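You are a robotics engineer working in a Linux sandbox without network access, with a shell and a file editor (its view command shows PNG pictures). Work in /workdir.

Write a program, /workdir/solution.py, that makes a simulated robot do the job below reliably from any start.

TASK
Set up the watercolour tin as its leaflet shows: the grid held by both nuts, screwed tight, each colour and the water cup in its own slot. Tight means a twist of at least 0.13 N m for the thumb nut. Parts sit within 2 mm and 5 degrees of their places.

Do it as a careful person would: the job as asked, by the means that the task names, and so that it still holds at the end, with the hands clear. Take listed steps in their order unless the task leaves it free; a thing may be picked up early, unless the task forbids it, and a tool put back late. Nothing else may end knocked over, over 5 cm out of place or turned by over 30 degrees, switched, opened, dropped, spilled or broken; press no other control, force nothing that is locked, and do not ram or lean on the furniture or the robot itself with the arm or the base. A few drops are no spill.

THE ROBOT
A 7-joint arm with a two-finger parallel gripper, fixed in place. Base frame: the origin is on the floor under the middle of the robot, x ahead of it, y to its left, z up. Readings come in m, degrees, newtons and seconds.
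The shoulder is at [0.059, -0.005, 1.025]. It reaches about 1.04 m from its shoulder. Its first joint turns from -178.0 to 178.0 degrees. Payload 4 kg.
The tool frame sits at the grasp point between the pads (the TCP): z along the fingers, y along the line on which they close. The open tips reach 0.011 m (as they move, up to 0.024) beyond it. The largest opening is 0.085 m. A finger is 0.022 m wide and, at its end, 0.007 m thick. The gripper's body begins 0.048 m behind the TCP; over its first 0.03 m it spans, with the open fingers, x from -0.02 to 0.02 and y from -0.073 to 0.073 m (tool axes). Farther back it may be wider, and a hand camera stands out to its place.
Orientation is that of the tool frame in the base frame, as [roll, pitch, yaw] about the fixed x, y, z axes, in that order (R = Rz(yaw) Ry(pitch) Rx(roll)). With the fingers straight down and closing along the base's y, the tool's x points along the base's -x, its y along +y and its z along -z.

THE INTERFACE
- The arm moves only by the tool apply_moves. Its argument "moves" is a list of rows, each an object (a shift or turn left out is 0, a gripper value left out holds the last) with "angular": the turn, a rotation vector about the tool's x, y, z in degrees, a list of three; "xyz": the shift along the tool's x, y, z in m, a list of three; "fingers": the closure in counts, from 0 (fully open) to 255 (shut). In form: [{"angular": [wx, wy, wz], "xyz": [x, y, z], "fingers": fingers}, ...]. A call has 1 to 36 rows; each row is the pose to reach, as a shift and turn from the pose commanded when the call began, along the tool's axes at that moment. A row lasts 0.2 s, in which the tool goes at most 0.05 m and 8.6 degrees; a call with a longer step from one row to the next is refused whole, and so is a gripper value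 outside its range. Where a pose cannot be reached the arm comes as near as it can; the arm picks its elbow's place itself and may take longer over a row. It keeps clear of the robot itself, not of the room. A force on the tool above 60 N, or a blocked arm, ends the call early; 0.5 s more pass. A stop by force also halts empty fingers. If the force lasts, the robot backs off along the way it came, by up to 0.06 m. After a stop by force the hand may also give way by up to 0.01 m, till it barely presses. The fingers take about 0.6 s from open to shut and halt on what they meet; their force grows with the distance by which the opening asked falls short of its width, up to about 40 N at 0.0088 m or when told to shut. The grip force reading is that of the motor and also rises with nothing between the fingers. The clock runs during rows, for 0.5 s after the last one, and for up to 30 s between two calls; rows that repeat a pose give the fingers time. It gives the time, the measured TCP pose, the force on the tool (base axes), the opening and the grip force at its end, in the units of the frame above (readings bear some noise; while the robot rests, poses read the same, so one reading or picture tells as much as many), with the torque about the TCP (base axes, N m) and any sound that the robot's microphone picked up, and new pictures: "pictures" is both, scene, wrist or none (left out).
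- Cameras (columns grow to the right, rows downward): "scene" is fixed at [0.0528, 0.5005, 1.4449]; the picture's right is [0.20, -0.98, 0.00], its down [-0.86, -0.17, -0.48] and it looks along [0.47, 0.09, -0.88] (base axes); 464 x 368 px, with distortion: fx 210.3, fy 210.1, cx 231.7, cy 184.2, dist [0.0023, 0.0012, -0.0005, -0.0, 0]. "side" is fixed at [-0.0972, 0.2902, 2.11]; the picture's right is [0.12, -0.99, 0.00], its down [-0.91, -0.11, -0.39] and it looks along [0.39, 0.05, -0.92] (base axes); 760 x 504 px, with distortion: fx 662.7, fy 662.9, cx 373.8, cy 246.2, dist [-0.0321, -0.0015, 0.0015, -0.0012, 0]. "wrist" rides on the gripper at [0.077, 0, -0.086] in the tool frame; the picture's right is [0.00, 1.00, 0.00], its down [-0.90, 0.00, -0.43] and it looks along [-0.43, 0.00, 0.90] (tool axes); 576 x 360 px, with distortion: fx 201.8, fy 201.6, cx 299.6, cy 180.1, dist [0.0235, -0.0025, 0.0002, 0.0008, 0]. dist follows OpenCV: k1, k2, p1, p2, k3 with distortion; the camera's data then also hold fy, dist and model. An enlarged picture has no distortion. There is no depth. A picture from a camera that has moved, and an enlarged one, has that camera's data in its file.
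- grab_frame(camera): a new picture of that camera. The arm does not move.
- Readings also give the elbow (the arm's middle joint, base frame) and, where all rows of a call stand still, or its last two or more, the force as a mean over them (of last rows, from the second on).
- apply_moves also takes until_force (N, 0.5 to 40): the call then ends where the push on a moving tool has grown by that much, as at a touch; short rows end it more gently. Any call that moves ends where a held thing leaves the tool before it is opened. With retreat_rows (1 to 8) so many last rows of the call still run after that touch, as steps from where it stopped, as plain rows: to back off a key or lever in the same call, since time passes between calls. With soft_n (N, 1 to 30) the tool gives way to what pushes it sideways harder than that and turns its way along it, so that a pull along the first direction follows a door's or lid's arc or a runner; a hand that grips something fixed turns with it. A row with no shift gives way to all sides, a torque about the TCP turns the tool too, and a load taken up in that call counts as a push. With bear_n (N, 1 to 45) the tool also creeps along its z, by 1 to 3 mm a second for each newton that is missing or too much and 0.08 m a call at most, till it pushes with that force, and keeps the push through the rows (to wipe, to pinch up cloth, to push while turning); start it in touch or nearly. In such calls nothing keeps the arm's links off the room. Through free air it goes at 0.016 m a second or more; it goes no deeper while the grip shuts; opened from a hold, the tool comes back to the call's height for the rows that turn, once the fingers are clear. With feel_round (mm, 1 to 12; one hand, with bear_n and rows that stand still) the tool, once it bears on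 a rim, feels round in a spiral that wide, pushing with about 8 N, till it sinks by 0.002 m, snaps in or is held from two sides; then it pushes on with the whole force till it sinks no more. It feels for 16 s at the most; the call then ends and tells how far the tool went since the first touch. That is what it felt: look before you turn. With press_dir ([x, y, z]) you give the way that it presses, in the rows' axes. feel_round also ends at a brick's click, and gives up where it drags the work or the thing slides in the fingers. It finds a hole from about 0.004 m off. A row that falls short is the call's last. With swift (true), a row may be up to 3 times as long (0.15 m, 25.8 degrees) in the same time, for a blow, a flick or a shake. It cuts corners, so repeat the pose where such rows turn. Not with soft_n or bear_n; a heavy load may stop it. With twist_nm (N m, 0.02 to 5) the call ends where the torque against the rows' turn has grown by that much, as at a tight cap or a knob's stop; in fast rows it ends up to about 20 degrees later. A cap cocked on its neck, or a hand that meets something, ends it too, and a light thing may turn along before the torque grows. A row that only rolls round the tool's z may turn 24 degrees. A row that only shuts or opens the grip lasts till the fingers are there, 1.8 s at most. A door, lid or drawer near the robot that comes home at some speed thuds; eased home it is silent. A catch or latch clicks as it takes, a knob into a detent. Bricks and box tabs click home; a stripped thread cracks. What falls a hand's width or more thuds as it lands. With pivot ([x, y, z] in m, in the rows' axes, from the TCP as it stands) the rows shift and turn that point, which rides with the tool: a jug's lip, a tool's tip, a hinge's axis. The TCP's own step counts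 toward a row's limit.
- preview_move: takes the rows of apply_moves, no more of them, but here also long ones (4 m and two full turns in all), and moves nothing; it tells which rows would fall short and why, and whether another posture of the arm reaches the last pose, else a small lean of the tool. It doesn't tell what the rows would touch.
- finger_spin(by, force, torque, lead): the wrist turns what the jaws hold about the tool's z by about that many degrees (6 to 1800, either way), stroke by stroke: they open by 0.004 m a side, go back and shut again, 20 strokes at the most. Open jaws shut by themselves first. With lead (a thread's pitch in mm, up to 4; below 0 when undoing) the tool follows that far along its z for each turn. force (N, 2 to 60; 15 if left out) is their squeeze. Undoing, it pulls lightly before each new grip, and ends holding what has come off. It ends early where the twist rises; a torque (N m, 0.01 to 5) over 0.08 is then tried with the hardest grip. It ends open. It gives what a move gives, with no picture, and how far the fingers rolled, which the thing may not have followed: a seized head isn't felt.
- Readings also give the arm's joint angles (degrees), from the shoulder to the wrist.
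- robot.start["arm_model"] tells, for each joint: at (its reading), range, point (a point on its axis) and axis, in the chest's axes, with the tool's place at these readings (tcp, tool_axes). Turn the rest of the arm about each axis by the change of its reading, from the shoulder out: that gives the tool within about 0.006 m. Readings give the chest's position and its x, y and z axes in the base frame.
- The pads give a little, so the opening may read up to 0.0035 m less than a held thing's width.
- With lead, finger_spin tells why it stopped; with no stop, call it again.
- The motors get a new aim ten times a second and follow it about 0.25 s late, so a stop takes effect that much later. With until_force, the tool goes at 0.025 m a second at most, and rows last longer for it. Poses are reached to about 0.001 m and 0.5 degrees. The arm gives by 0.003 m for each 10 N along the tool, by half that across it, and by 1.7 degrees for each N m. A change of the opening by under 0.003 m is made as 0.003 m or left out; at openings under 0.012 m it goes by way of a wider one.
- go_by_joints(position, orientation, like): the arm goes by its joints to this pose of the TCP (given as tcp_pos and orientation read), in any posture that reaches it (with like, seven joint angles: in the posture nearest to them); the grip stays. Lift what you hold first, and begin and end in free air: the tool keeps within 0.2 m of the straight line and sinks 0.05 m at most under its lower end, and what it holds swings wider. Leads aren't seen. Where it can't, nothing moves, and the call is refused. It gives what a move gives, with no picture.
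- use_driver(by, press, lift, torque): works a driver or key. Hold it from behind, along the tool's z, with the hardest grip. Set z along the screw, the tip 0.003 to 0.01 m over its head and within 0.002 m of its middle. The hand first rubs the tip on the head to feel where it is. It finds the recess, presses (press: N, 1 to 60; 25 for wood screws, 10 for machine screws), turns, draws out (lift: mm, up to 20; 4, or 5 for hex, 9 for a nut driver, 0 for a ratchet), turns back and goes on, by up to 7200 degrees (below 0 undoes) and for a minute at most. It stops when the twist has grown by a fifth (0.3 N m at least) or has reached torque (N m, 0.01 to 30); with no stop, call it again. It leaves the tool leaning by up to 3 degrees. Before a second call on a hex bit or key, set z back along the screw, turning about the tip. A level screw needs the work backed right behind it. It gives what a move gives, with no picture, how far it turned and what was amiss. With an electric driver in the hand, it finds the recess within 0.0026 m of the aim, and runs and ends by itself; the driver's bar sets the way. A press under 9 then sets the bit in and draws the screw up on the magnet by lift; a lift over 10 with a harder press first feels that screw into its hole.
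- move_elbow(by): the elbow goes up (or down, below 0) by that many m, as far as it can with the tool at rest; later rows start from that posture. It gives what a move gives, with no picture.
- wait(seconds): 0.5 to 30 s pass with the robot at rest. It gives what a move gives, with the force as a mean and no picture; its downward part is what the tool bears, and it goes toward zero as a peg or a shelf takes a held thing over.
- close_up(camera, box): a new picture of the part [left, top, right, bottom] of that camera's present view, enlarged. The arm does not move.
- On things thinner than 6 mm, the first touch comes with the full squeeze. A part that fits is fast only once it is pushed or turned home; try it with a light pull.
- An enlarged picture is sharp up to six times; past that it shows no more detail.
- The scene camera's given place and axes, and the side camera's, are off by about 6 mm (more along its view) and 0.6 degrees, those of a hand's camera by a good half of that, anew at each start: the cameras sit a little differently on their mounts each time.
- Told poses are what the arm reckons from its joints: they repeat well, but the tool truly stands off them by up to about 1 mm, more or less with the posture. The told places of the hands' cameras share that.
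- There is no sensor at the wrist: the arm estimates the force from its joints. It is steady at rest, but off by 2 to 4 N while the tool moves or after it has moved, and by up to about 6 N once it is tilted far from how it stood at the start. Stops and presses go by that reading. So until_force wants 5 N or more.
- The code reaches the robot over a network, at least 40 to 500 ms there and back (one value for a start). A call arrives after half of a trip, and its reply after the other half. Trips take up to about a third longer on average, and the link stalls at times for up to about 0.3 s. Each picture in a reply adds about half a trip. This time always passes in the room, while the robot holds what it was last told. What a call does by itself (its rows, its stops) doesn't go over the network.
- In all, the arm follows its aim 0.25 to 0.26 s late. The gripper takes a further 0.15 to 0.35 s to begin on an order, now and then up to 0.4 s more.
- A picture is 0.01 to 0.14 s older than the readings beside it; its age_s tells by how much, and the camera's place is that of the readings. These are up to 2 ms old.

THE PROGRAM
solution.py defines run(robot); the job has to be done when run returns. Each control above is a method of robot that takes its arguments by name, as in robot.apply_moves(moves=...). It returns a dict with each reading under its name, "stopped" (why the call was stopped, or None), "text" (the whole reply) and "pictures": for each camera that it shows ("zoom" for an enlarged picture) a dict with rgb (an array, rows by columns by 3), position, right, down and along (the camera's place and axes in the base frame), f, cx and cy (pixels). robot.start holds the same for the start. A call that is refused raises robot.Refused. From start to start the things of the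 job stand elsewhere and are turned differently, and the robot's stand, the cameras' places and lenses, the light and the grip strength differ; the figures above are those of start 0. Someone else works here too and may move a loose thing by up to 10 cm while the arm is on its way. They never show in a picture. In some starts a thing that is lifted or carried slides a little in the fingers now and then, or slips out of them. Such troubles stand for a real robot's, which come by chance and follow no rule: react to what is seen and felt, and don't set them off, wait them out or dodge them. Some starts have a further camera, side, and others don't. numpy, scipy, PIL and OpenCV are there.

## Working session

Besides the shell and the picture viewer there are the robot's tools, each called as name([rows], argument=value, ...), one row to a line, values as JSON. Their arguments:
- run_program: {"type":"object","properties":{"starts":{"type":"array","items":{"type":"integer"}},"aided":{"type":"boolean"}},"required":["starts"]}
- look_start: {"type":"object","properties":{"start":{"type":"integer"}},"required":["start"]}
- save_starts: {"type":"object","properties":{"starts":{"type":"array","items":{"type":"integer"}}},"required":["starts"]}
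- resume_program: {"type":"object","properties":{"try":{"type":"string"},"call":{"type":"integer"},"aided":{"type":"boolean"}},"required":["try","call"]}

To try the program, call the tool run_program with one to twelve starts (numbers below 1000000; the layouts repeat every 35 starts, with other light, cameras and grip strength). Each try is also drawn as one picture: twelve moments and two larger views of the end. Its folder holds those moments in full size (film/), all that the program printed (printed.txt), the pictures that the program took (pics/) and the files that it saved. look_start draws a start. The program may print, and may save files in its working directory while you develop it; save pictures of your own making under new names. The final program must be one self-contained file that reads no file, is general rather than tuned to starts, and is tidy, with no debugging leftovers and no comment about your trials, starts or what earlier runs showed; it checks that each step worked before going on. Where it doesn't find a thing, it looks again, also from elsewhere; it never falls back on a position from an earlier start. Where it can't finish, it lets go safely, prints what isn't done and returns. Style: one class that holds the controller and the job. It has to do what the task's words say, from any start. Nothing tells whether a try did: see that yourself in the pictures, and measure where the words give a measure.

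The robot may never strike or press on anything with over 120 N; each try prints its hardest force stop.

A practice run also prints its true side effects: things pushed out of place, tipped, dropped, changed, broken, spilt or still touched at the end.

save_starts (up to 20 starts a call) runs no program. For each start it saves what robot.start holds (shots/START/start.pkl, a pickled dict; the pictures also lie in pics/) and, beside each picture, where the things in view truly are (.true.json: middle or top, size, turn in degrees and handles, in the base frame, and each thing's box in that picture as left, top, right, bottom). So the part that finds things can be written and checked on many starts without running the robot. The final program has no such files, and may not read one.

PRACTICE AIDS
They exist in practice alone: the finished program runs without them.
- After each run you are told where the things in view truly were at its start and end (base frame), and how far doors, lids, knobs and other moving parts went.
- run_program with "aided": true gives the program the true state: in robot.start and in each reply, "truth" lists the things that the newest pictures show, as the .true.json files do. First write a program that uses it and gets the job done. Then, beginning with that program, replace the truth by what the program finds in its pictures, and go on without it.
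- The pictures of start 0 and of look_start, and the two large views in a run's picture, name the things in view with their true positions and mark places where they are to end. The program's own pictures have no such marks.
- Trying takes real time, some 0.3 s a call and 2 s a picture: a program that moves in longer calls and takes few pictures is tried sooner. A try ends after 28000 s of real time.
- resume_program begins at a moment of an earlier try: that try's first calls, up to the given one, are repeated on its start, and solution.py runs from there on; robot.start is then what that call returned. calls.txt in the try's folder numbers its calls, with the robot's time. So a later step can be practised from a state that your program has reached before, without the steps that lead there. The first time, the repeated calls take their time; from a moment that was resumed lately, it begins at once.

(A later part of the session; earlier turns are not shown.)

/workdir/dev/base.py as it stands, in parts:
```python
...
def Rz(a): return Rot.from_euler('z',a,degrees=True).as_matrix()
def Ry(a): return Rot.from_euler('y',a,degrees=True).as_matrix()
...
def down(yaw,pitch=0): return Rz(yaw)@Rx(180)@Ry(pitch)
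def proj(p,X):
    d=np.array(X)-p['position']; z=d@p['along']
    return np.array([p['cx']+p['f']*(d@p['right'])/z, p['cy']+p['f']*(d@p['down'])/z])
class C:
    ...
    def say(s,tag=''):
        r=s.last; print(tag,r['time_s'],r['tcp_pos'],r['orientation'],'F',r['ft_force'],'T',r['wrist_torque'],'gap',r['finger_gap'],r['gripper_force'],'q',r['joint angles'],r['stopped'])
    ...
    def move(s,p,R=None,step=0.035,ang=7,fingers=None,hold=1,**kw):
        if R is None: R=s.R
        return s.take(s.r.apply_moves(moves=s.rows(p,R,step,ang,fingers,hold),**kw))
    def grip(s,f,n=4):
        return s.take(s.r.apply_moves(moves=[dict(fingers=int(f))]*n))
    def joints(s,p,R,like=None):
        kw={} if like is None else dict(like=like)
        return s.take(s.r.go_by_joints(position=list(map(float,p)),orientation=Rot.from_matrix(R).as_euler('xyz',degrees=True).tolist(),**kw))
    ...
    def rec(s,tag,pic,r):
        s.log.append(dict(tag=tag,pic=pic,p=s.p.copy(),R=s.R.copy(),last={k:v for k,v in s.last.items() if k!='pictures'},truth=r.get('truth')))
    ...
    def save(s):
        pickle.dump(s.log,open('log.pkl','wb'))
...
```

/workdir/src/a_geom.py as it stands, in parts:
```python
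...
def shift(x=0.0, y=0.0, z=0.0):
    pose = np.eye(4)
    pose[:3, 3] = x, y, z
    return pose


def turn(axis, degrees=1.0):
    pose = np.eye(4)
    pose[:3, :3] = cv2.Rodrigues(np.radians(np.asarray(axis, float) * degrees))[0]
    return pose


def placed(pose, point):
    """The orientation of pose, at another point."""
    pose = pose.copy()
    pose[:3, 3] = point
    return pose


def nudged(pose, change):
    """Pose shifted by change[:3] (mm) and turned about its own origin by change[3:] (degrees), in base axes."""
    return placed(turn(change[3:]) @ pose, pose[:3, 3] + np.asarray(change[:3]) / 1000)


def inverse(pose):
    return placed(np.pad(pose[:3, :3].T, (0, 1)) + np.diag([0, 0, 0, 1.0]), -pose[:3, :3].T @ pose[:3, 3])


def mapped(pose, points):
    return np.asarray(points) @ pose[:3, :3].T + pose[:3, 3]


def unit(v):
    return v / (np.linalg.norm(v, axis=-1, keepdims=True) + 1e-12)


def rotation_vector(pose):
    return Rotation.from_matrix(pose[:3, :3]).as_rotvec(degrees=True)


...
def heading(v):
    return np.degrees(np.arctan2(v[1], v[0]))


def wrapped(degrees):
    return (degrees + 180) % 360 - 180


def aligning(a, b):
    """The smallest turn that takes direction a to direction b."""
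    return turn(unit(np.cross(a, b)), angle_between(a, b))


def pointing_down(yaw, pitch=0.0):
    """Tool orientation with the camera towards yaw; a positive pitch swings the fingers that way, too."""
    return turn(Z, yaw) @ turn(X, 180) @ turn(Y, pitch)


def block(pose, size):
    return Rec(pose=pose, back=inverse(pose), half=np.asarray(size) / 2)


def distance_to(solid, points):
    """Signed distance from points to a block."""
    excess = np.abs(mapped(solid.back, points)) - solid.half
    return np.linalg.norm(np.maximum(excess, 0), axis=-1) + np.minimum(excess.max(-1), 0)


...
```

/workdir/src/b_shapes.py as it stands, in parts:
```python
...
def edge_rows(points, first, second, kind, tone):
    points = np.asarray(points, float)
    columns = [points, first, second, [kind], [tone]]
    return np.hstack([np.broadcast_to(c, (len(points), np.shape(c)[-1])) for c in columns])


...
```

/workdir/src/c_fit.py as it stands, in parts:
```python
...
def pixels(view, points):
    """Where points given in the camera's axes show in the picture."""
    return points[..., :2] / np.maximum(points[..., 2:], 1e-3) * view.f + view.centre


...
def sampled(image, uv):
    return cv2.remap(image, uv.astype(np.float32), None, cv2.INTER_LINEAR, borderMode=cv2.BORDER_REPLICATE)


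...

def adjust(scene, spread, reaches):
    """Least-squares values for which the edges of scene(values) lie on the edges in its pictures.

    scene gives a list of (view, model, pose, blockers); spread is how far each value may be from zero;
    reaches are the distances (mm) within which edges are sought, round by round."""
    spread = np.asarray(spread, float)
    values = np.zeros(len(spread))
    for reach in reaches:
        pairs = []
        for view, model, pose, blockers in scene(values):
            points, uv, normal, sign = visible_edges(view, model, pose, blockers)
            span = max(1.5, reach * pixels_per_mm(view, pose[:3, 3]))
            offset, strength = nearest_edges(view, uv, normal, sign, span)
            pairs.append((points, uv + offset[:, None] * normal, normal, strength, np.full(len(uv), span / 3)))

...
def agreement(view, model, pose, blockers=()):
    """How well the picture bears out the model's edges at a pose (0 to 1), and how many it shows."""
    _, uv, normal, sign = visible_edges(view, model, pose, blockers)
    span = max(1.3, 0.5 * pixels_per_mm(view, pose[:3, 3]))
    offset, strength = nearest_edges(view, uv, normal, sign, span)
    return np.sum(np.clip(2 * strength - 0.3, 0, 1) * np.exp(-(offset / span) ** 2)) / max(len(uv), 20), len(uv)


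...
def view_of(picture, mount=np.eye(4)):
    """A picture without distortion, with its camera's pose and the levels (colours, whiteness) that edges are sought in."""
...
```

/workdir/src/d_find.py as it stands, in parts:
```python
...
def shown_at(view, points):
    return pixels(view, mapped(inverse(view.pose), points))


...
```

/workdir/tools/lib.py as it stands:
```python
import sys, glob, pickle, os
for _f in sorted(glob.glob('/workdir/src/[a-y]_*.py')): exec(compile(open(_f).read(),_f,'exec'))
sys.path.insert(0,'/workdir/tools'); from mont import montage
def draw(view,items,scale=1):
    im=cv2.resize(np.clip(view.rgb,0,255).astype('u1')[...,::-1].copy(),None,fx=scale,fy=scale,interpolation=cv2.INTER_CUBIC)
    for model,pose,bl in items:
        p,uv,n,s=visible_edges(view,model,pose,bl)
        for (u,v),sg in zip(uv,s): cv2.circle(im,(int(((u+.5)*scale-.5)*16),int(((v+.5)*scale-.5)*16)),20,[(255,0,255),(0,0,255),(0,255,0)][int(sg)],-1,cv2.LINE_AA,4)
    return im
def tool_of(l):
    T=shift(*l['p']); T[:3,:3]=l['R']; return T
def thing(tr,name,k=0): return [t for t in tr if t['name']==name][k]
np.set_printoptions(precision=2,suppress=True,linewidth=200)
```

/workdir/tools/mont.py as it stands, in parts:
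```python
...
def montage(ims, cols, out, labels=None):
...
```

View /workdir/start0/pics/000_side.png

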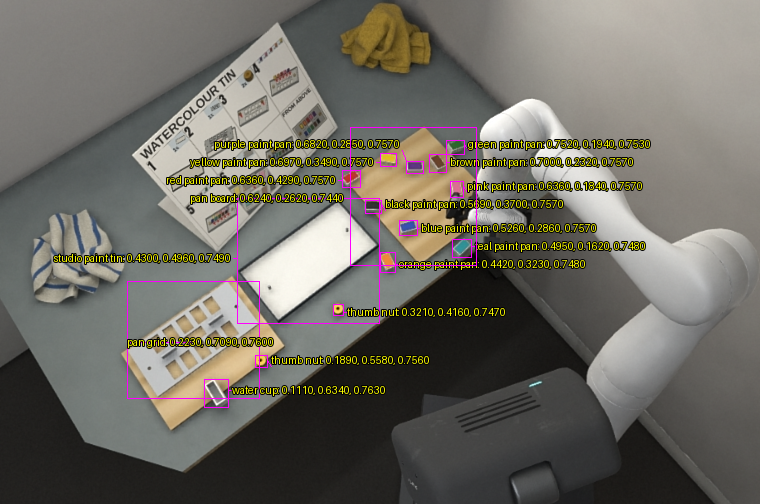

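```bash
cd /workdir; cat > tools/t1.py <<'EOF'
exec(open('/workdir/tools/lib.py').read())
ims=[];lab=[]
for d in ['runs/008_start4','runs/008_start20','runs/008_start29']:
    D=pickle.load(open(d+'/log.pkl','rb')); L=D['log']
    for l in L:
        if l['tag'] in('first',): ims.append(l['pic']['rgb'][...,::-1].copy()); lab.append(d[-2:]+l['tag'])
    for l in L:
        if l['tag'] in('survey',): ims.append(cv2.resize(l['pic']['rgb'][...,::-1].copy(),(576,360))); lab.append(d[-2:]+l['tag'])
montage(ims,4,'view/m1.png',lab)
EOF
python3 tools/t1.py; cat tools/mont.py; python3 -c "
import json
for t in json.load(open('/workdir/shots/0/pics/000_side.true.json'))['things']: print(t)
"
```

```text
import sys, cv2, numpy as np
def montage(ims, cols, out, labels=None):
    h=max(i.shape[0] for i in ims); w=max(i.shape[1] for i in ims)
    rows=(len(ims)+cols-1)//cols
    M=np.zeros((rows*h,cols*w,3),np.uint8)
    for k,i in enumerate(ims):
        i=i.copy()
        if i.ndim==2: i=cv2.cvtColor(i,cv2.COLOR_GRAY2BGR)
        if labels: cv2.putText(i,str(labels[k]),(3,14),0,0.5,(0,255,255),1)
        M[(k//cols)*h:(k//cols)*h+i.shape[0],(k%cols)*w:(k%cols)*w+i.shape[1]]=i
    cv2.imwrite(out,M)
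if __name__=='__main__':
    out,cols,sc=sys.argv[1],int(sys.argv[2]),float(sys.argv[3])
    fs=sys.argv[4:]
    montage([cv2.resize(cv2.imread(f),None,fx=sc,fy=sc,interpolation=cv2.INTER_AREA if sc<1 else cv2.INTER_CUBIC) for f in fs],cols,out,[f[-22:] for f in fs])
{'name': 'studio paint tin', 'centre': [0.43, 0.496, 0.749], 'size': [0.28, 0.15, 0.018], 'yaw': -44.0, 'tilt': 0, 'foot_top_z': [0.74, 0.758], 'box': [237, 198, 379, 323]}
{'name': 'pan grid', 'centre': [0.223, 0.709, 0.76], 'size': [0.25, 0.122, 0.022], 'yaw': -45.0, 'tilt': 0, 'foot_top_z': [0.749, 0.771], 'box': [127, 281, 259, 398]}
{'name': 'water cup', 'centre': [0.111, 0.634, 0.763], 'size': [0.05, 0.022, 0.028], 'yaw': 41.0, 'tilt': 0, 'foot_top_z': [0.749, 0.777], 'box': [204, 379, 228, 407]}
{'name': 'yellow paint pan', 'centre': [0.697, 0.349, 0.757], 'size': [0.022, 0.036, 0.017], 'yaw': 175.0, 'tilt': 0, 'foot_top_z': [0.749, 0.766], 'box': [380, 153, 396, 166]}
{'name': 'orange paint pan', 'centre': [0.442, 0.323, 0.748], 'size': [0.022, 0.036, 0.017], 'yaw': -59.0, 'tilt': 0, 'foot_top_z': [0.74, 0.757], 'box': [380, 252, 395, 272]}
{'name': 'red paint pan', 'centre': [0.636, 0.429, 0.757], 'size': [0.022, 0.036, 0.017], 'yaw': 42.0, 'tilt': 0, 'foot_top_z': [0.749, 0.766], 'box': [342, 170, 360, 187]}
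{'name': 'pink paint pan', 'centre': [0.636, 0.184, 0.757], 'size': [0.022, 0.036, 0.017], 'yaw': 102.0, 'tilt': 0, 'foot_top_z': [0.749, 0.766], 'box': [450, 181, 463, 197]}
{'name': 'purple paint pan', 'centre': [0.682, 0.285, 0.757], 'size': [0.022, 0.036, 0.017], 'yaw': 7.0, 'tilt': 0, 'foot_top_z': [0.749, 0.766], 'box': [406, 161, 423, 173]}
{'name': 'blue paint pan', 'centre': [0.526, 0.286, 0.757], 'size': [0.022, 0.036, 0.017], 'yaw': -156.0, 'tilt': 0, 'foot_top_z': [0.749, 0.766], 'box': [399, 220, 417, 235]}
{'name': 'teal paint pan', 'centre': [0.495, 0.162, 0.748], 'size': [0.022, 0.036, 0.017], 'yaw': -130.0, 'tilt': 0, 'foot_top_z': [0.74, 0.757], 'box': [452, 239, 471, 257]}
{'name': 'green paint pan', 'centre': [0.752, 0.194, 0.753], 'size': [0.022, 0.036, 0.017], 'yaw': -142.0, 'tilt': 16, 'foot_top_z': [0.74, 0.766], 'box': [446, 140, 464, 154]}
{'name': 'brown paint pan', 'centre': [0.7, 0.232, 0.757], 'size': [0.022, 0.036, 0.017], 'yaw': -53.0, 'tilt': 0, 'foot_top_z': [0.749, 0.766], 'box': [429, 154, 446, 172]}
{'name': 'black paint pan', 'centre': [0.569, 0.37, 0.757], 'size': [0.022, 0.036, 0.017], 'yaw': -176.0, 'tilt': 0, 'foot_top_z': [0.749, 0.766], 'box': [365, 200, 381, 213]}
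{'name': 'thumb nut', 'centre': [0.189, 0.558, 0.756], 'size': [0.022, 0.022, 0.014], 'yaw': 82.0, 'tilt': 0, 'foot_top_z': [0.749, 0.763], 'box': [255, 355, 267, 367]}
{'name': 'thumb nut', 'centre': [0.321, 0.416, 0.747], 'size': [0.022, 0.022, 0.014], 'yaw': -171.0, 'tilt': 0, 'foot_top_z': [0.74, 0.754], 'box': [333, 304, 343, 315]}
{'name': 'pan board', 'centre': [0.624, 0.262, 0.744], 'size': [0.24, 0.27, 0.009], 'yaw': -45.0, 'tilt': 0, 'foot_top_z': [0.74, 0.749], 'box': [350, 127, 476, 265]}
```

View /workdir/view/m1.png

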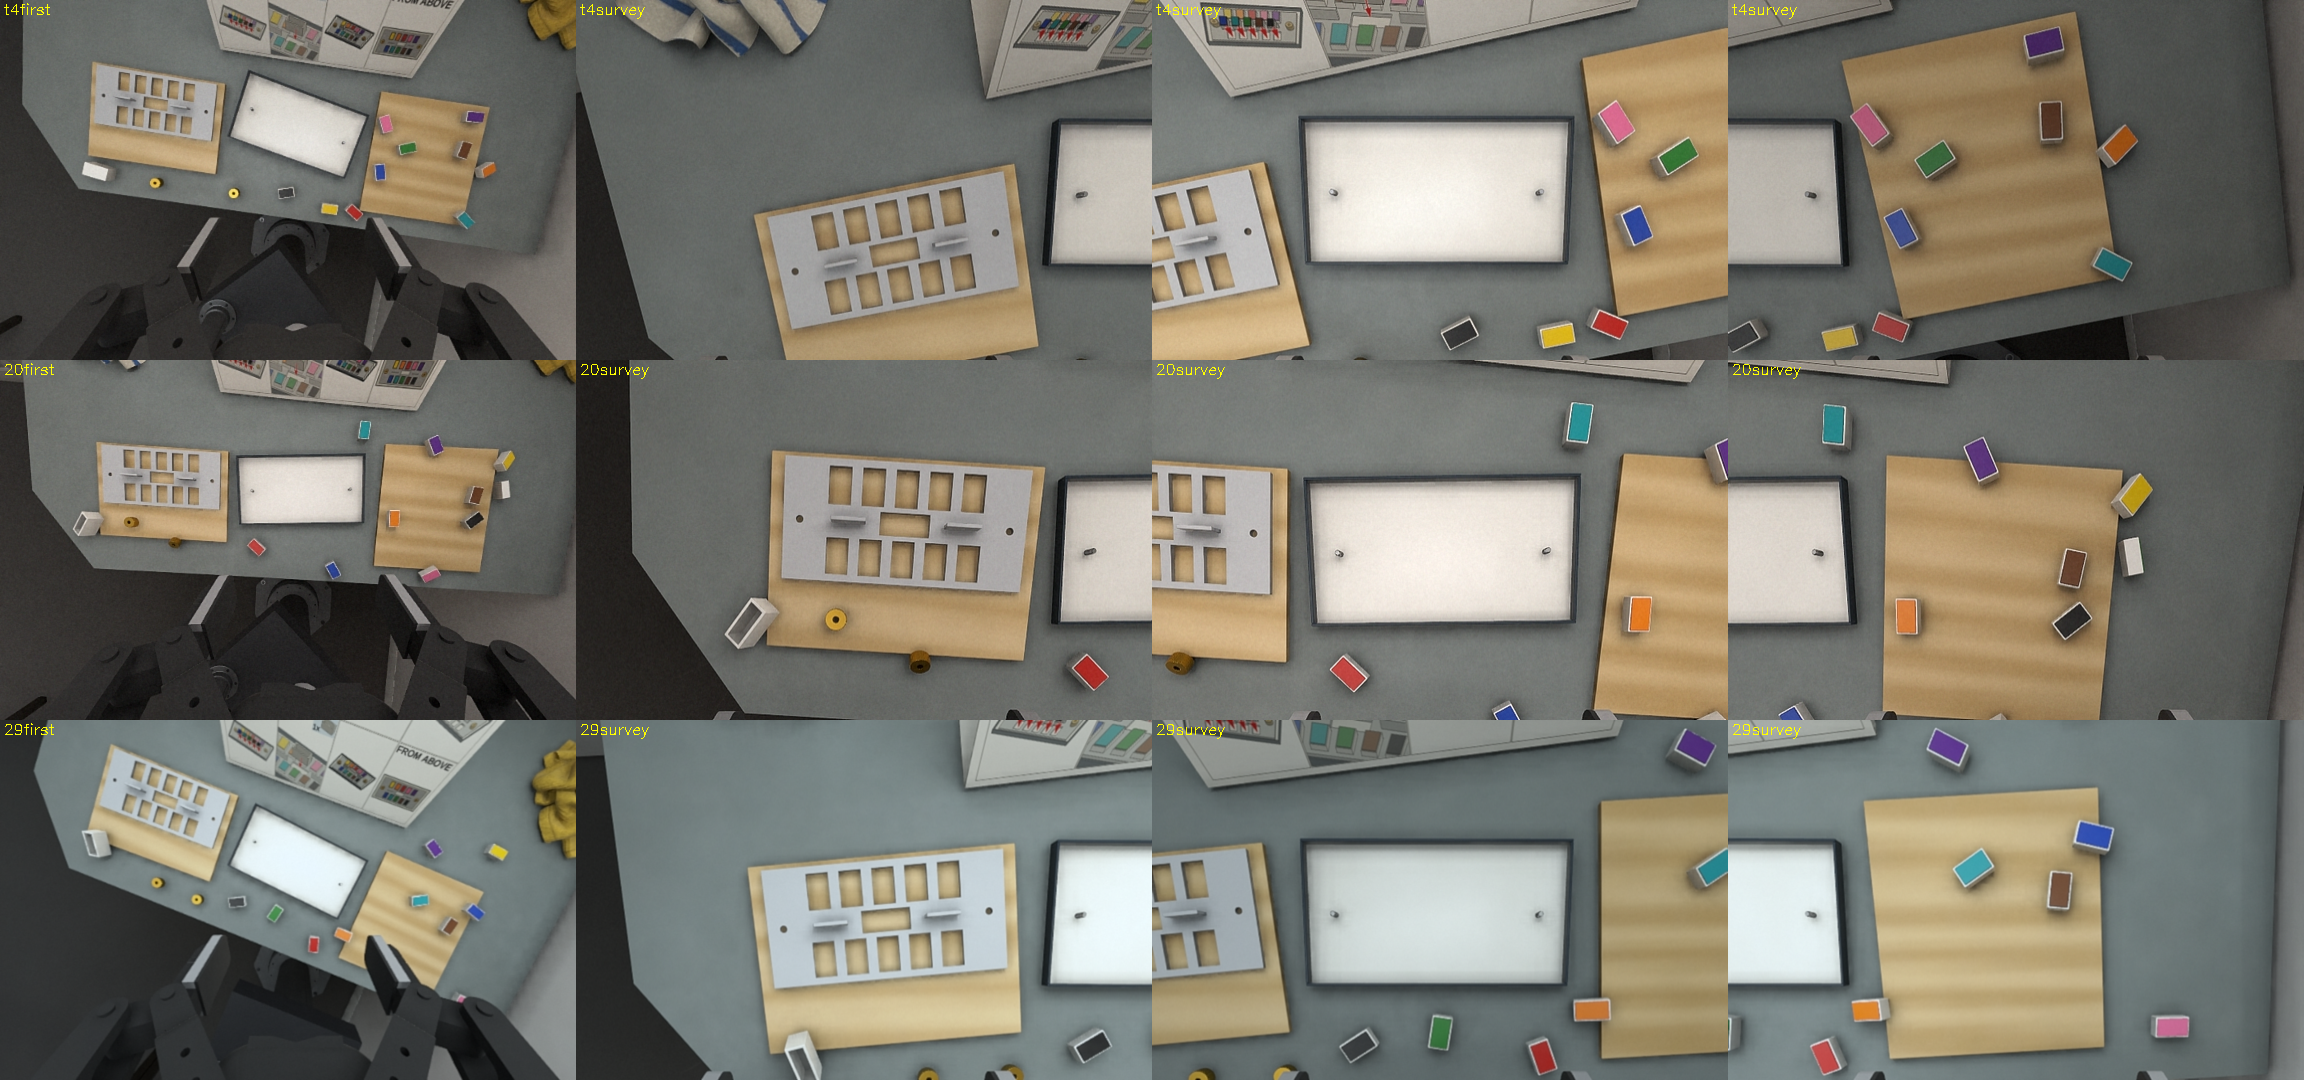

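```bash
cd /workdir; cat > dev/e4.py <<'EOF'
def run(robot):
    c=C(robot); sc=robot.start['pictures']['scene']; P=np.array(sc['position'])
    print(robot.start['arm_model'])
    c.move(c.p*[1,1,0]+[0,0,1.1])
    X=np.array([0.42,0.45,1.12])
    v=X+[0,0,0.05]-P; v/=np.linalg.norm(v); a=np.degrees(np.arctan2(v[1],v[0])); el=np.degrees(np.arcsin(-v[2]))
    R0=down(a,-el)
    R0=down(a)@Ry(-el)
    print(R0[:,0]@v,R0[:,2]@v)
    def shot(tag,Xc,k):
        u=proj(sc,Xc); hw,hh=232/k,184/k
        r=robot.close_up(camera='scene',box=[int(u[0]-hw),int(u[1]-hh),int(u[0]+hw),int(u[1]+hh)]); c.rec(tag,r['pictures']['zoom'],r)
    c.joints(X,R0,like=[45,10,0,85,0,65,0]); c.say(); c.grip(150,6)
    shot('a',c.p+c.R@[0,0,-0.02],6)
    c.move(X,R0@Rz(90),hold=2); c.say()
    shot('b',c.p+c.R@[0,0,-0.1],2.6)
    c.move(X,R0@Rz(170),hold=2); c.say()
    shot('c',c.p+c.R@[0,0,-0.1],2.6)
    for rows in (c.rows(c.p+[0.02,0,0],c.R),[dict(xyz=(c.R.T@np.array([0.7,0.3,-0.3])).tolist())],[dict(angular=[0,0,90]),dict(angular=[0,0,170])]):
        r=robot.preview_move(moves=rows); print({k:v for k,v in r.items() if k not in('truth','pictures')})
    print(c.last["joints allow a turn about the tool's z of"])
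    c.save()
EOF
cat dev/base.py dev/e4.py > solution.py
```

```text
(no output)
```

run_program(starts=[0], aided=true)

```text
start 0: the program crashed; ended at 2 s after 2 calls; force stops 0; side effects: none; picture: runs/009_start0/film.png
truly, at the start (base frame, m): studio paint tin middle [0.43, 0.496, 0.749], turned -44.0 degrees; pan grid middle [0.223, 0.709, 0.76], turned -45.0 degrees; water cup middle [0.111, 0.634, 0.763], turned 41.0 degrees; yellow paint pan middle [0.697, 0.349, 0.757], turned 175.0 degrees; orange paint pan middle [0.442, 0.323, 0.748], turned -59.0 degrees; red paint pan middle [0.636, 0.429, 0.757], turned 42.0 degrees; pink paint pan middle [0.636, 0.184, 0.757], turned 102.0 degrees; purple paint pan middle [0.682, 0.285, 0.757], turned 7.0 degrees; blue paint pan middle [0.526, 0.286, 0.757], turned -156.0 degrees; teal paint pan middle [0.495, 0.162, 0.748], turned -130.0 degrees; green paint pan middle [0.752, 0.194, 0.753], turned -142.0 degrees; brown paint pan middle [0.7, 0.232, 0.757], turned -53.0 degrees; black paint pan middle [0.569, 0.37, 0.757], turned -176.0 degrees; thumb nut middle [0.189, 0.558, 0.756], turned 82.0 degrees; thumb nut middle [0.321, 0.416, 0.747], turned -171.0 degrees; pan board middle [0.624, 0.262, 0.744], turned -45.0 degrees
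truly, at the end (base frame, m): studio paint tin middle [0.43, 0.496, 0.749], turned -44.0 degrees; pan grid middle [0.223, 0.709, 0.76], turned -45.0 degrees; water cup middle [0.111, 0.634, 0.763], turned 41.0 degrees; yellow paint pan middle [0.697, 0.349, 0.757], turned 175.0 degrees; orange paint pan middle [0.442, 0.323, 0.748], turned -59.0 degrees; red paint pan middle [0.636, 0.429, 0.757], turned 42.0 degrees; pink paint pan middle [0.636, 0.184, 0.757], turned 102.0 degrees; purple paint pan middle [0.682, 0.285, 0.757], turned 7.0 degrees; blue paint pan middle [0.526, 0.286, 0.757], turned -156.0 degrees; teal paint pan middle [0.495, 0.162, 0.748], turned -130.0 degrees; green paint pan middle [0.752, 0.194, 0.753], turned -142.0 degrees; brown paint pan middle [0.7, 0.232, 0.757], turned -53.0 degrees; black paint pan middle [0.569, 0.37, 0.757], turned -176.0 degrees; thumb nut middle [0.189, 0.558, 0.756], turned 82.0 degrees; thumb nut middle [0.321, 0.416, 0.747], turned -171.0 degrees; pan board middle [0.624, 0.262, 0.744], turned -45.0 degrees
{'at': [-15.7, 20.76, -51.4, 95.21, 16.91, 72.14, 140.9], 'range': [[-175.0, 175.0], [-126.0, 126.0], [-175.0, 175.0], [2.0, 145.0], [-175.0, 175.0], [-117.0, 117.0], [-175.0, 175.0]], 'point': [[0.06, 0.0, -0.1284], [0.0585, -0.0052, 0.0], [0.1286, -0.0315, 0.1967], [0.197, -0.0466, 0.3952], [0.3476, 0.0837, 0.3334], [0.4257, 0.1475, 0.3011], [0.4259, 0.1478, 0.1336]], 'axis': [[0.0, 0.0, 1.0], [0.2706, 0.9627, 0.0], [-0.3412, 0.0959, -0.9351], [-0.5347, 0.7984, 0.2769], [-0.739, -0.6007, 0.305], [-0.6308, 0.776, 0.0], [-0.0013, -0.001, 1.0]], 'slides': [False, False, False, False, False, False, False], 'tcp': [0.4261, 0.1479, -0.0084], 'tool_axes': [[-1.0, -0.0001, -0.0013], [-0.0001, 1.0, 0.001], [0.0013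, 0.001, -1.0]]}
0.9999999999999999 -1.451773681110379e-16
Traceback (most recent call last):
  File "solution.py", line 59, in run
    c.joints(X,R0,like=[45,10,0,85,0,65,0]); c.say(); c.grip(150,6)
    ~~~~~~~~^^^^^^^^^^^^^^^^^^^^^^^^^^^^^^^
  File "solution.py", line 33, in joints
    return s.take(s.r.go_by_joints(position=list(map(float,p)),orientation=Rot.from_matrix(R).as_euler('xyz',degrees=True).tolist(),**kw))
                  ~~~~~~~~~~~~~~~~^^^^^^^^^^^^^^^^^^^^^^^^^^^^^^^^^^^^^^^^^^^^^^^^^^^^^^^^^^^^^^^^^^^^^^^^^^^^^^^^^^^^^^^^^^^^^^^^^^^^^^^
Refused: it found no way there; nothing moved
```

```bash
cd /workdir; python3 - <<'EOF'
s=open('dev/e4.py').read()
s=s.replace("    print(robot.start['arm_model'])\n","")
s=s.replace("X=np.array([0.42,0.45,1.12])","X=np.array([0.38,0.56,1.15])")
s=s.replace("v=X+[0,0,0.05]-P;","v=X+[0,-0.05,0]-P;")
s=s.replace("    R0=down(a)@Ry(-el)\n","    z=np.cross([0,0,1],v); z/=np.linalg.norm(z); R0=np.c_[-v,np.cross(z,-v),z]\n")
s=s.replace("c.joints(X,R0,like=[45,10,0,85,0,65,0])","c.joints(X,R0)")
s=s.replace("R0@Rz(90)","R0@Rz(90 if c.last['joint angles'][6]>0 else -90)").replace("R0@Rz(170)","R0@Rz(170 if sg else -170)").replace("    shot('a'","    sg=c.last['joint angles'][6]>0\n    shot('a'").replace("shot('a',c.p+c.R@[0,0,-0.02],6)","shot('a',c.p+c.R@[0,0,-0.1],2.6)").replace("shot('c',c.p+c.R@[0,0,-0.1],2.6)","shot('c',c.p+c.R@[0,0,-0.02],6)")
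open('dev/e4.py','w').write(s)
EOF
cat dev/base.py dev/e4.py > solution.py
```

```text
(no output)
```

run_program(starts=[0])

```text
start 0: the program ran to its end; ended at 28 s after 11 calls; force stops 0; side effects: none; picture: runs/010_start0/film.png
truly, at the start (base frame, m): studio paint tin middle [0.43, 0.496, 0.749], turned -44.0 degrees; pan grid middle [0.223, 0.709, 0.76], turned -45.0 degrees; water cup middle [0.111, 0.634, 0.763], turned 41.0 degrees; yellow paint pan middle [0.697, 0.349, 0.757], turned 175.0 degrees; orange paint pan middle [0.442, 0.323, 0.748], turned -59.0 degrees; red paint pan middle [0.636, 0.429, 0.757], turned 42.0 degrees; pink paint pan middle [0.636, 0.184, 0.757], turned 102.0 degrees; purple paint pan middle [0.682, 0.285, 0.757], turned 7.0 degrees; blue paint pan middle [0.526, 0.286, 0.757], turned -156.0 degrees; teal paint pan middle [0.495, 0.162, 0.748], turned -130.0 degrees; green paint pan middle [0.752, 0.194, 0.753], turned -142.0 degrees; brown paint pan middle [0.7, 0.232, 0.757], turned -53.0 degrees; black paint pan middle [0.569, 0.37, 0.757], turned -176.0 degrees; thumb nut middle [0.189, 0.558, 0.756], turned 82.0 degrees; thumb nut middle [0.321, 0.416, 0.747], turned -171.0 degrees; pan board middle [0.624, 0.262, 0.744], turned -45.0 degrees
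truly, at the end (base frame, m): studio paint tin middle [0.43, 0.496, 0.749], turned -44.0 degrees; pan grid middle [0.223, 0.709, 0.76], turned -45.0 degrees; water cup middle [0.111, 0.634, 0.763], turned 41.0 degrees; yellow paint pan middle [0.697, 0.349, 0.757], turned 175.0 degrees; orange paint pan middle [0.442, 0.323, 0.748], turned -59.0 degrees; red paint pan middle [0.636, 0.429, 0.757], turned 42.0 degrees; pink paint pan middle [0.636, 0.184, 0.757], turned 102.0 degrees; purple paint pan middle [0.682, 0.285, 0.757], turned 7.0 degrees; blue paint pan middle [0.526, 0.286, 0.757], turned -156.0 degrees; teal paint pan middle [0.495, 0.162, 0.748], turned -130.0 degrees; green paint pan middle [0.752, 0.194, 0.753], turned -142.0 degrees; brown paint pan middle [0.7, 0.232, 0.757], turned -53.0 degrees; black paint pan middle [0.569, 0.37, 0.757], turned -176.0 degrees; thumb nut middle [0.189, 0.558, 0.756], turned 82.0 degrees; thumb nut middle [0.321, 0.416, 0.747], turned -171.0 degrees; watercolour tin leaflet middle [0.652, 0.673, 0.873], turned -32.0 degrees
-0.9999999999999999 -1.9286074029378664e-18
 16.1 [0.3796, 0.5597, 1.1504] [90.0, -41.9, -178.3] F [-1.3, -6.9, 3.3] T [-0.69, 0.2, -0.08] gap 0.0852 0.1 q [-5.4, 56.2, -75.1, 108.3, -121.6, 22.2, -130.3] None
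 22.8 [0.3805, 0.5606, 1.1493] [90.1, 48.0, -178.4] F [-1.5, -5.4, 4.1] T [-0.54, 0.29, -0.12] gap 0.0356 0.1 q [3.9, 41.1, -51.0, 108.6, -114.9, 41.6, -60.2] None
 26.5 [0.3801, 0.5596, 1.1506] [-90.0, 52.2, 1.7] F [-1.8, -5.3, 3.0] T [-0.58, 0.34, -0.16] gap 0.0356 0.0 q [12.8, 35.2, -35.4, 108.8, -115.1, 51.4, 12.9] None
{'stopped': None, 'text': 'every row is in reach', 'every row is in reach': ''}
{'stopped': None, 'text': 'would fall short: row 1 (row 1: joint 4 at its end (1 is at the shoulder); short by 0.466 m and 0.0 degrees; no clear posture reaches the last pose from here)', 'would fall short': 'row 1 (row 1: joint 4 at its end (1 is at the shoulder); short by 0.466 m and 0.0 degrees; no clear posture reaches the last pose from here)'}
{'stopped': None, 'text': 'every row is in reach', 'every row is in reach': ''}
[280.0, -170.0]
```

```bash
cd /workdir; cat > tools/t2.py <<'EOF'
exec(open('/workdir/tools/lib.py').read())
L=pickle.load(open('runs/010_start0/log.pkl','rb')); ims=[]
for l,(a,b,n),rng in zip(L,((Y,Z,X),(X,Z,Y),(Y,Z,X)),((0.12,-0.22,0.04,3),(0.12,-0.22,0.04,3),(0.06,-0.08,0.04,6.5))):
    w=view_of(l['pic']); T=tool_of(l); h,z0,z1,k=rng
    U,V=np.meshgrid(np.arange(-h,h,1e-3/k),np.arange(z0,z1,1e-3/k))
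    P=U[...,None]*a+V[...,None]*b
    im=sampled(l['pic']['rgb'].astype('f4'),shown_at(w,mapped(T,P)))
    im=(255*(np.clip(im,0,255)/255)**0.55).astype('u1')[...,::-1].copy()
    st=20 if k<4 else 10
    for u in range(-120,121,st):
        x=int((u+h*1000)*k); im[:,x:x+1][::4]=(0,255,255); cv2.putText(im,str(u),(x,12),0,.35,(0,255,255))
    for v in range(-220,41,st):
        y=int((v-z0*1000)*k)
        if y>=0: im[y:y+1,::4]=(0,255,255); cv2.putText(im,str(v),(0,y),0,.35,(0,255,255))
    ims.append(im)
montage(ims,3,'view/m1.png')
EOF
python3 tools/t2.py
```

```text
(no output)
```

View /workdir/view/m1.png

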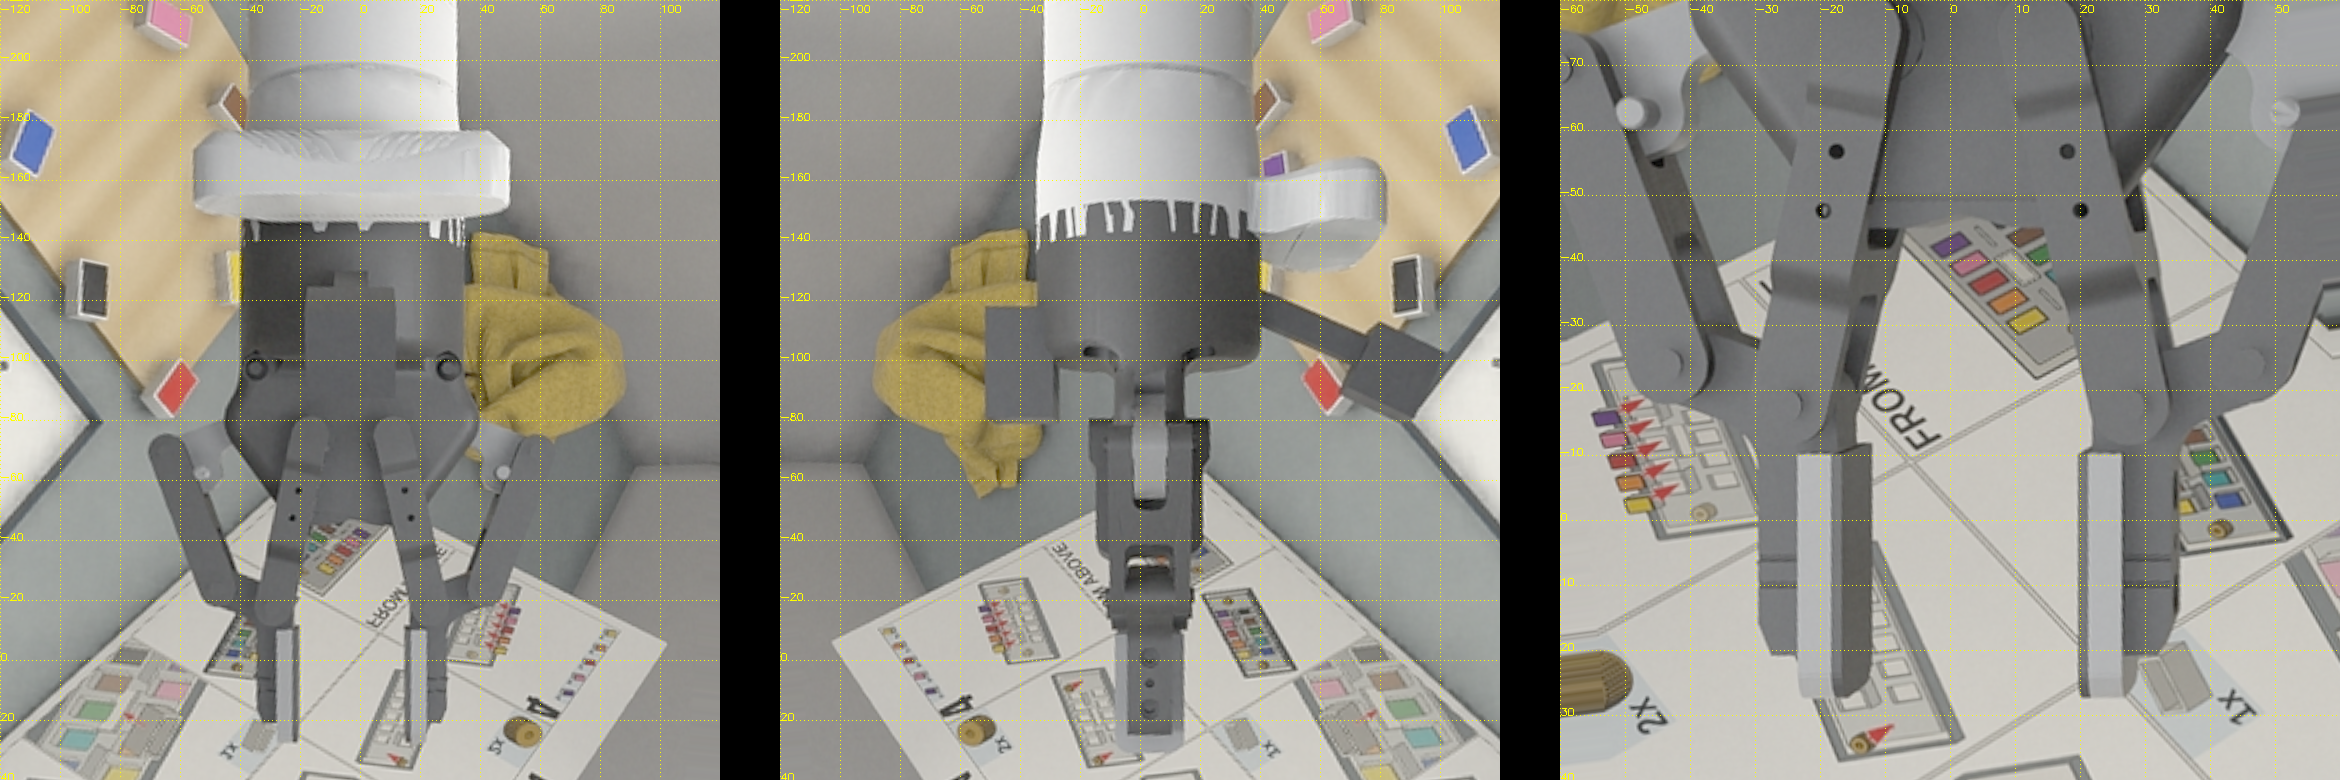

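```bash
cd /workdir; cat > src/e_hand.py <<'EOF'


# ---------------------------------------------------------------- the hand and its paths

OPEN = 0.0852
WRIST, ARM_REACH = 0.3095, 0.724
CAMERA_DOWN, CAMERA_UP = -25, 55


def tip_reach(gap):
    """How far the fingertips reach beyond the TCP at an opening."""
    return 0.0105 + np.sqrt(0.057 ** 2 - (gap / 2 - 0.0055) ** 2) - np.sqrt(0.057 ** 2 - 0.037 ** 2)


def gripper_blocks(gap, tool=np.eye(4)):
    blocks = [block(tool @ shift(z=-0.064), (0.04, 0.146, 0.032))]
    for side in (1, -1):
        tip = tool @ shift(0, side * gap / 2, tip_reach(gap))
        blocks += [block(tip @ shift(0, side * 0.0035, -0.019), (0.022, 0.007, 0.038)),
                   block(tip @ shift(0, side * 0.01, -0.023), (0.015, 0.007, 0.034)),
                   block(tip @ shift(0, side * 0.021, -0.027) @ turn(X, side * 33), (0.015, 0.007, 0.042)),
                   block(tip @ shift(0, side * 0.018, -0.055), (0.038, 0.042, 0.036))]
    return blocks


def surface_points(solid, spacing):
    axes = [np.linspace(-h, h, int(np.ceil(2 * h / spacing)) + 1) for h in solid.half]
    points = np.array(list(itertools.product(*axes)))
    return mapped(solid.pose, points[(np.abs(points) >= solid.half).any(1)])


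@functools.lru_cache(maxsize=None)
def hand_points(gap):
    """Points on the outside of gripper, camera and wrist, in the tool's axes."""
    mount = [block(shift(-0.006, 0, -0.124), (0.094, 0.086, 0.092)), block(shift(0.072, 0, -0.101), (0.066, 0.034, 0.048)),
             block(shift(0.058, 0, -0.149), (0.052, 0.104, 0.044)), block(shift(z=-0.265), (0.1, 0.1, 0.19))]
    return np.vstack([surface_points(b, np.clip(1.2 * b.half.min(), 0.008, 0.05)) for b in gripper_blocks(gap) + mount])


def clearance(points, poses, obstacles):
    """The least distance between obstacles and points that ride with the tool through some poses."""
    cloud = np.vstack([mapped(pose, points) for pose in poses])
    return min(distance_to(solid, cloud).min() for solid in obstacles)


def lean_and_roll(tool, shoulder):
    """A tool's lean from straight down (a rotation vector), and its camera's bearing from straight out."""
    lean = aligning(-Z, tool[:3, 2])
    return rotation_vector(lean), wrapped(heading(lean[:3, :3].T @ tool[:3, 0]) - heading(tool[:3, 3] - shoulder))


def in_reach(tool, shoulder, widest_roll=150):
    span = np.linalg.norm(tool[:3, 3] - WRIST * tool[:3, 2] - shoulder)
    return 0.27 < span < ARM_REACH and abs(lean_and_roll(tool, shoulder)[1]) <= widest_roll


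def straight(start, goal, shoulder, step):
    """Poses on a straight line, a row apart; the camera never swings past the wrist's stop."""
    (lean0, roll0), (lean1, roll1) = lean_and_roll(start, shoulder), lean_and_roll(goal, shoulder)
    swing = wrapped(heading(goal[:3, 3] - shoulder) - heading(start[:3, 3] - shoulder))
    turning = np.hypot(abs(roll1 - roll0 + swing) + 0.3 * abs(swing), np.linalg.norm(lean1 - lean0))
    count = int(np.ceil(max(np.linalg.norm(goal[:3, 3] - start[:3, 3]) / step, turning / 7, 1)))
    poses = []
    for share in np.arange(1, count + 1) / count:
        point = start[:3, 3] + share * (goal[:3, 3] - start[:3, 3])
        yaw = heading(point - shoulder) + roll0 + share * (roll1 - roll0)
        poses.append(placed(turn(lean0 + share * (lean1 - lean0)) @ pointing_down(yaw), point))
    return poses


def raised(pose, height):
    return shift(z=height) @ pose
EOF
sed -i '1s/^/import functools\n/' src/a_geom.py
cat > src/y_job.py <<'EOF'


# ---------------------------------------------------------------- the controller and the job

class Trouble(Exception):
    """A step did not work out."""


class TinSetter:
    def __init__(self, robot):
        self.robot = robot
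        self.read(robot.start)
        joint = robot.start["arm_model"]["point"][1]
        self.shoulder = np.add(robot.start["chest position"], joint @ np.array(robot.start["chest axes"]))
        wide = view_of(robot.start["pictures"]["wrist"])
        self.lens = Rec(f=wide.f, centre=wide.centre, size=np.array(wide.rgb.shape[1::-1]), pose=inverse(self.tool) @ wide.pose)
        self.mount = np.eye(4)
        self.white = np.ones(3)
        self.tin = self.grid = self.leaflet = self.bench = self.held = None
        self.boards, self.parts, self.fitted = [], [], {}

    # ------------------------------------------------------------ arm, fingers and camera

    def read(self, reply):
        self.reply, self.gap = reply, reply["finger_gap"]
        self.tool = shift(*reply["tcp_pos"])
        self.tool[:3, :3] = Rotation.from_euler("xyz", reply["orientation"], degrees=True).as_matrix()

    def send(self, poses, gap=None, **options):
        """Run a row for each pose, in as few calls as fit. False if the arm was stopped on the way."""
        while poses:
            count = 36 if len(poses) <= 36 else 20
            steps = [inverse(self.tool) @ pose for pose in poses[:count]]
            count = next((k for k, s in enumerate(steps) if k and np.linalg.norm(rotation_vector(s)) > 160), count)
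            fingers = {} if gap is None else {"fingers": int(np.clip(round((OPEN - gap) * 3000), 0, 255))}
            rows = [dict(xyz=s[:3, 3].tolist(), angular=rotation_vector(s).tolist(), **fingers) for s in steps[:count]]
            self.read(self.robot.apply_moves(moves=rows, **options))
            poses = poses[count:]
            if self.reply["stopped"] or "stopped in row" in self.reply["text"]:
                return False
        return True

    def move(self, goal, step=0.02, gap=None):
        return self.send(straight(self.tool, goal, self.shoulder, step) + [goal] * 2, gap)

    def feel(self, goal, force=6, step=0.002):
        """Go to a pose gently. False if something was touched first."""
        return self.send(straight(self.tool, goal, self.shoulder, step), until_force=force)

    def set_gap(self, gap):
        self.send([self.tool] * 3, gap)

    def travel(self, goal, gap=None, step=0.035):
        """Go to a pose in free air, by the first of several routes that keeps clear of everything known."""
        points, obstacles = self.moving_points(), self.obstacles()
        least = min(0.008, 0.8 * clearance(points, [self.tool, goal], obstacles))
        routes = []
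        for rise, pull in ((0, 0), (0.04, 0), (0.04, 0.08), (0.1, 0.08), (0.1, 0.16), (0.2, 0.2)):
            stops = [self.tool] + [self.drawn_in(p, rise, pull) for p in (self.tool, goal) if rise] + [goal]
            path = [p for a, b in zip(stops, stops[1:]) for p in straight(a, b, self.shoulder, step)]
            routes.append((clearance(points, path, obstacles), path))
            if routes[-1][0] >= least:
                break
        path = max(routes, key=lambda route: route[0])[1]
        self.send(path + [goal] * 2, gap)
        error = inverse(self.tool) @ goal
        if np.linalg.norm(error[:3, 3]) > 0.006 or np.linalg.norm(rotation_vector(error)) > 3:
            raise Trouble("the arm did not get to where it was sent")

    def drawn_in(self, pose, rise, pull):
        outward = (pose[:3, 3] - self.shoulder) * (1, 1, 0)
        return placed(pose, pose[:3, 3] + rise * Z - unit(outward) * np.clip(np.linalg.norm(outward) - 0.36, 0, pull))

    def viewed(self, picture):
        view = view_of(picture, self.mount)
        view.white, view.tool, view.gap, view.hand = self.white, self.tool, self.gap, gripper_blocks(self.gap, self.tool)
        return view

    def look(self, point, span):
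        """An enlarged picture from the hand's camera, span metres high at a point."""
        local = mapped(inverse(self.tool @ self.lens.pose @ self.mount), point)
        half = self.lens.size / 2 * np.clip(span * self.lens.f / local[2] / self.lens.size[1], 1 / 6, 0.95)
        middle = np.clip(pixels(self.lens, local), half, self.lens.size - half)
        box = np.r_[np.ceil(middle - half), np.floor(middle + half)].astype(int).tolist()
        return self.viewed(self.robot.close_up(camera="wrist", box=box)["pictures"]["zoom"])

    def station(self, x, y, height, yaw, pitch):
        """The tool pose that puts the camera above a point given in the tin's axes."""
        tool = self.tin @ pointing_down(yaw, pitch)
        return placed(tool, mapped(self.tin, (x, y, height)) - tool[:3, :3] @ self.lens.pose[:3, 3])

    # ------------------------------------------------------------ what is in the way

    def obstacles(self, ignored=None):
        solids = [block(self.tin @ shift(z=-0.1), (3, 3, 0.2)), block(self.tin @ shift(z=FLOOR / 2), (0.28, 0.15, FLOOR))]
        for side in (1, -1):
            solids += [block(self.tin @ shift(side * 0.1385, 0, RIM / 2), (0.003, 0.15, RIM)),
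                       block(self.tin @ shift(0, side * 0.0735, RIM / 2), (0.28, 0.003, RIM))]
        if self.grid is not None and not (self.held and self.held.model is GRID):
            solids.append(block(self.grid @ shift(z=PLATE / 2), GRID.size))
            if ignored is not GRID:
                solids += [block(self.grid @ rib.pose, 2 * rib.half) for rib in GRID.solids]
        if self.leaflet is not None:
            solids.append(block(self.leaflet @ LEAFLET.slab, (0.44, 0.3, 0.06)))
        parts = self.parts + list(self.fitted.values())
        return solids + self.boards + [block(p.pose, p.model.size) for p in parts if p is not ignored]

    def moving_points(self):
        points = hand_points(round(self.gap, 3))
        if self.held:
            shape = block(self.held.pose @ shift(z=PLATE / 2 * (self.held.model is GRID)), self.held.model.size)
            points = np.vstack([points, surface_points(shape, 0.012)])
        return points

    # ------------------------------------------------------------ calibration

    def calibrate(self):
        """Find how the camera sits on the hand, from the tin seen from three sides and from the fingertips."""
        views, tips = [], []
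        for x, y, height, yaw, pitch in ((0, 0, 0.24, 90, 15), (-0.08, -0.02, 0.2, 170, 0), (0.08, -0.02, 0.2, 10, 0)):
            self.travel(self.station(x, y, height, yaw, pitch), OPEN)
            views.append(self.look(mapped(self.tin, (0.3 * x, 0, 0)), 1.15 * height))
        for gap in (OPEN, 0.035):
            self.set_gap(gap)
            tips.append(self.look(mapped(self.tool, (0, 0, tip_reach(gap) - 0.008)), 0.025 + gap / 2))

        def scene(values, with_tips):
            mount, tin = nudged(np.eye(4), values[:6]), nudged(self.tin, values[6:])
            sights = [(v, TIN, tin, v.hand) for v in views]
            sights += [(v, fingertip_model(v.gap), v.tool, []) for v in tips if with_tips]
            return [(Rec(**{**vars(v), "pose": v.pose @ mount}), *rest) for v, *rest in sights]

        spread = (5, 5, 5, 1, 1, 1, 10, 10, 10, 0.01, 0.01, 3)
        values = adjust(lambda v: scene(v, False), spread, (10, 8, 6, 4, 3, 2, 1.5, 1))
        values = adjust(lambda v: scene(v, True), spread, (1.5, 1, 1, 0.7, 0.5), values)
        scores = [agreement(*sight)[0] for sight in scene(values, True)]
        self.note("calibrate", values, scores, scene(values, True))
        self.mount, self.tin = self.mount @ nudged(np.eye(4), values[:6]), nudged(self.tin, values[6:])
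EOF
python3 - <<'EOF'
import re
s=open('/workdir/src/c_fit.py').read()
s=s.replace("def adjust(scene, spread, reaches):","def adjust(scene, spread, reaches, start=0.0):").replace("values = np.zeros(len(spread))","values = np.zeros(len(spread)) + start")
open('/workdir/src/c_fit.py','w').write(s)
s=open('/workdir/src/e_hand.py').read()
s=s.replace('''def surface_points(''','''@functools.lru_cache(maxsize=None)
def fingertip_model(gap):
    """The outline of the two pads as the hand's camera sees them against a light ground."""
    tip, edges = tip_reach(gap) - 0.0005, []
    for side in (1, -1):
        inner, outer = side * gap / 2, side * (gap / 2 + 0.0065)
        for start, end, first, second in (((0.011, 0.7 * inner + 0.3 * outer, tip), (0.011, 0.15 * inner + 0.85 * outer, tip), X, Z),
                                          ((-0.0066, inner, tip), (0.0066, inner, tip), -side * Y, Z),
                                          ((-0.011, inner, tip - 0.006), (-0.011, inner, tip - 0.03), -side * Y, -X),
                                          ((0.011, outer, tip - 0.002), (0.011, outer, tip - 0.006), side * Y, X)):
            edges.append(edge_rows(np.linspace(start, end, 8), first, second, OUTLINE, -1))
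    return Rec(edges=np.vstack(edges), solids=[])


def surface_points(''')
open('/workdir/src/e_hand.py','w').write(s)
EOF
python3 - <<'EOF'
exec(open('/workdir/tools/lib.py').read())
print(len(hand_points(0.03)))
EOF
```

```text
562
```

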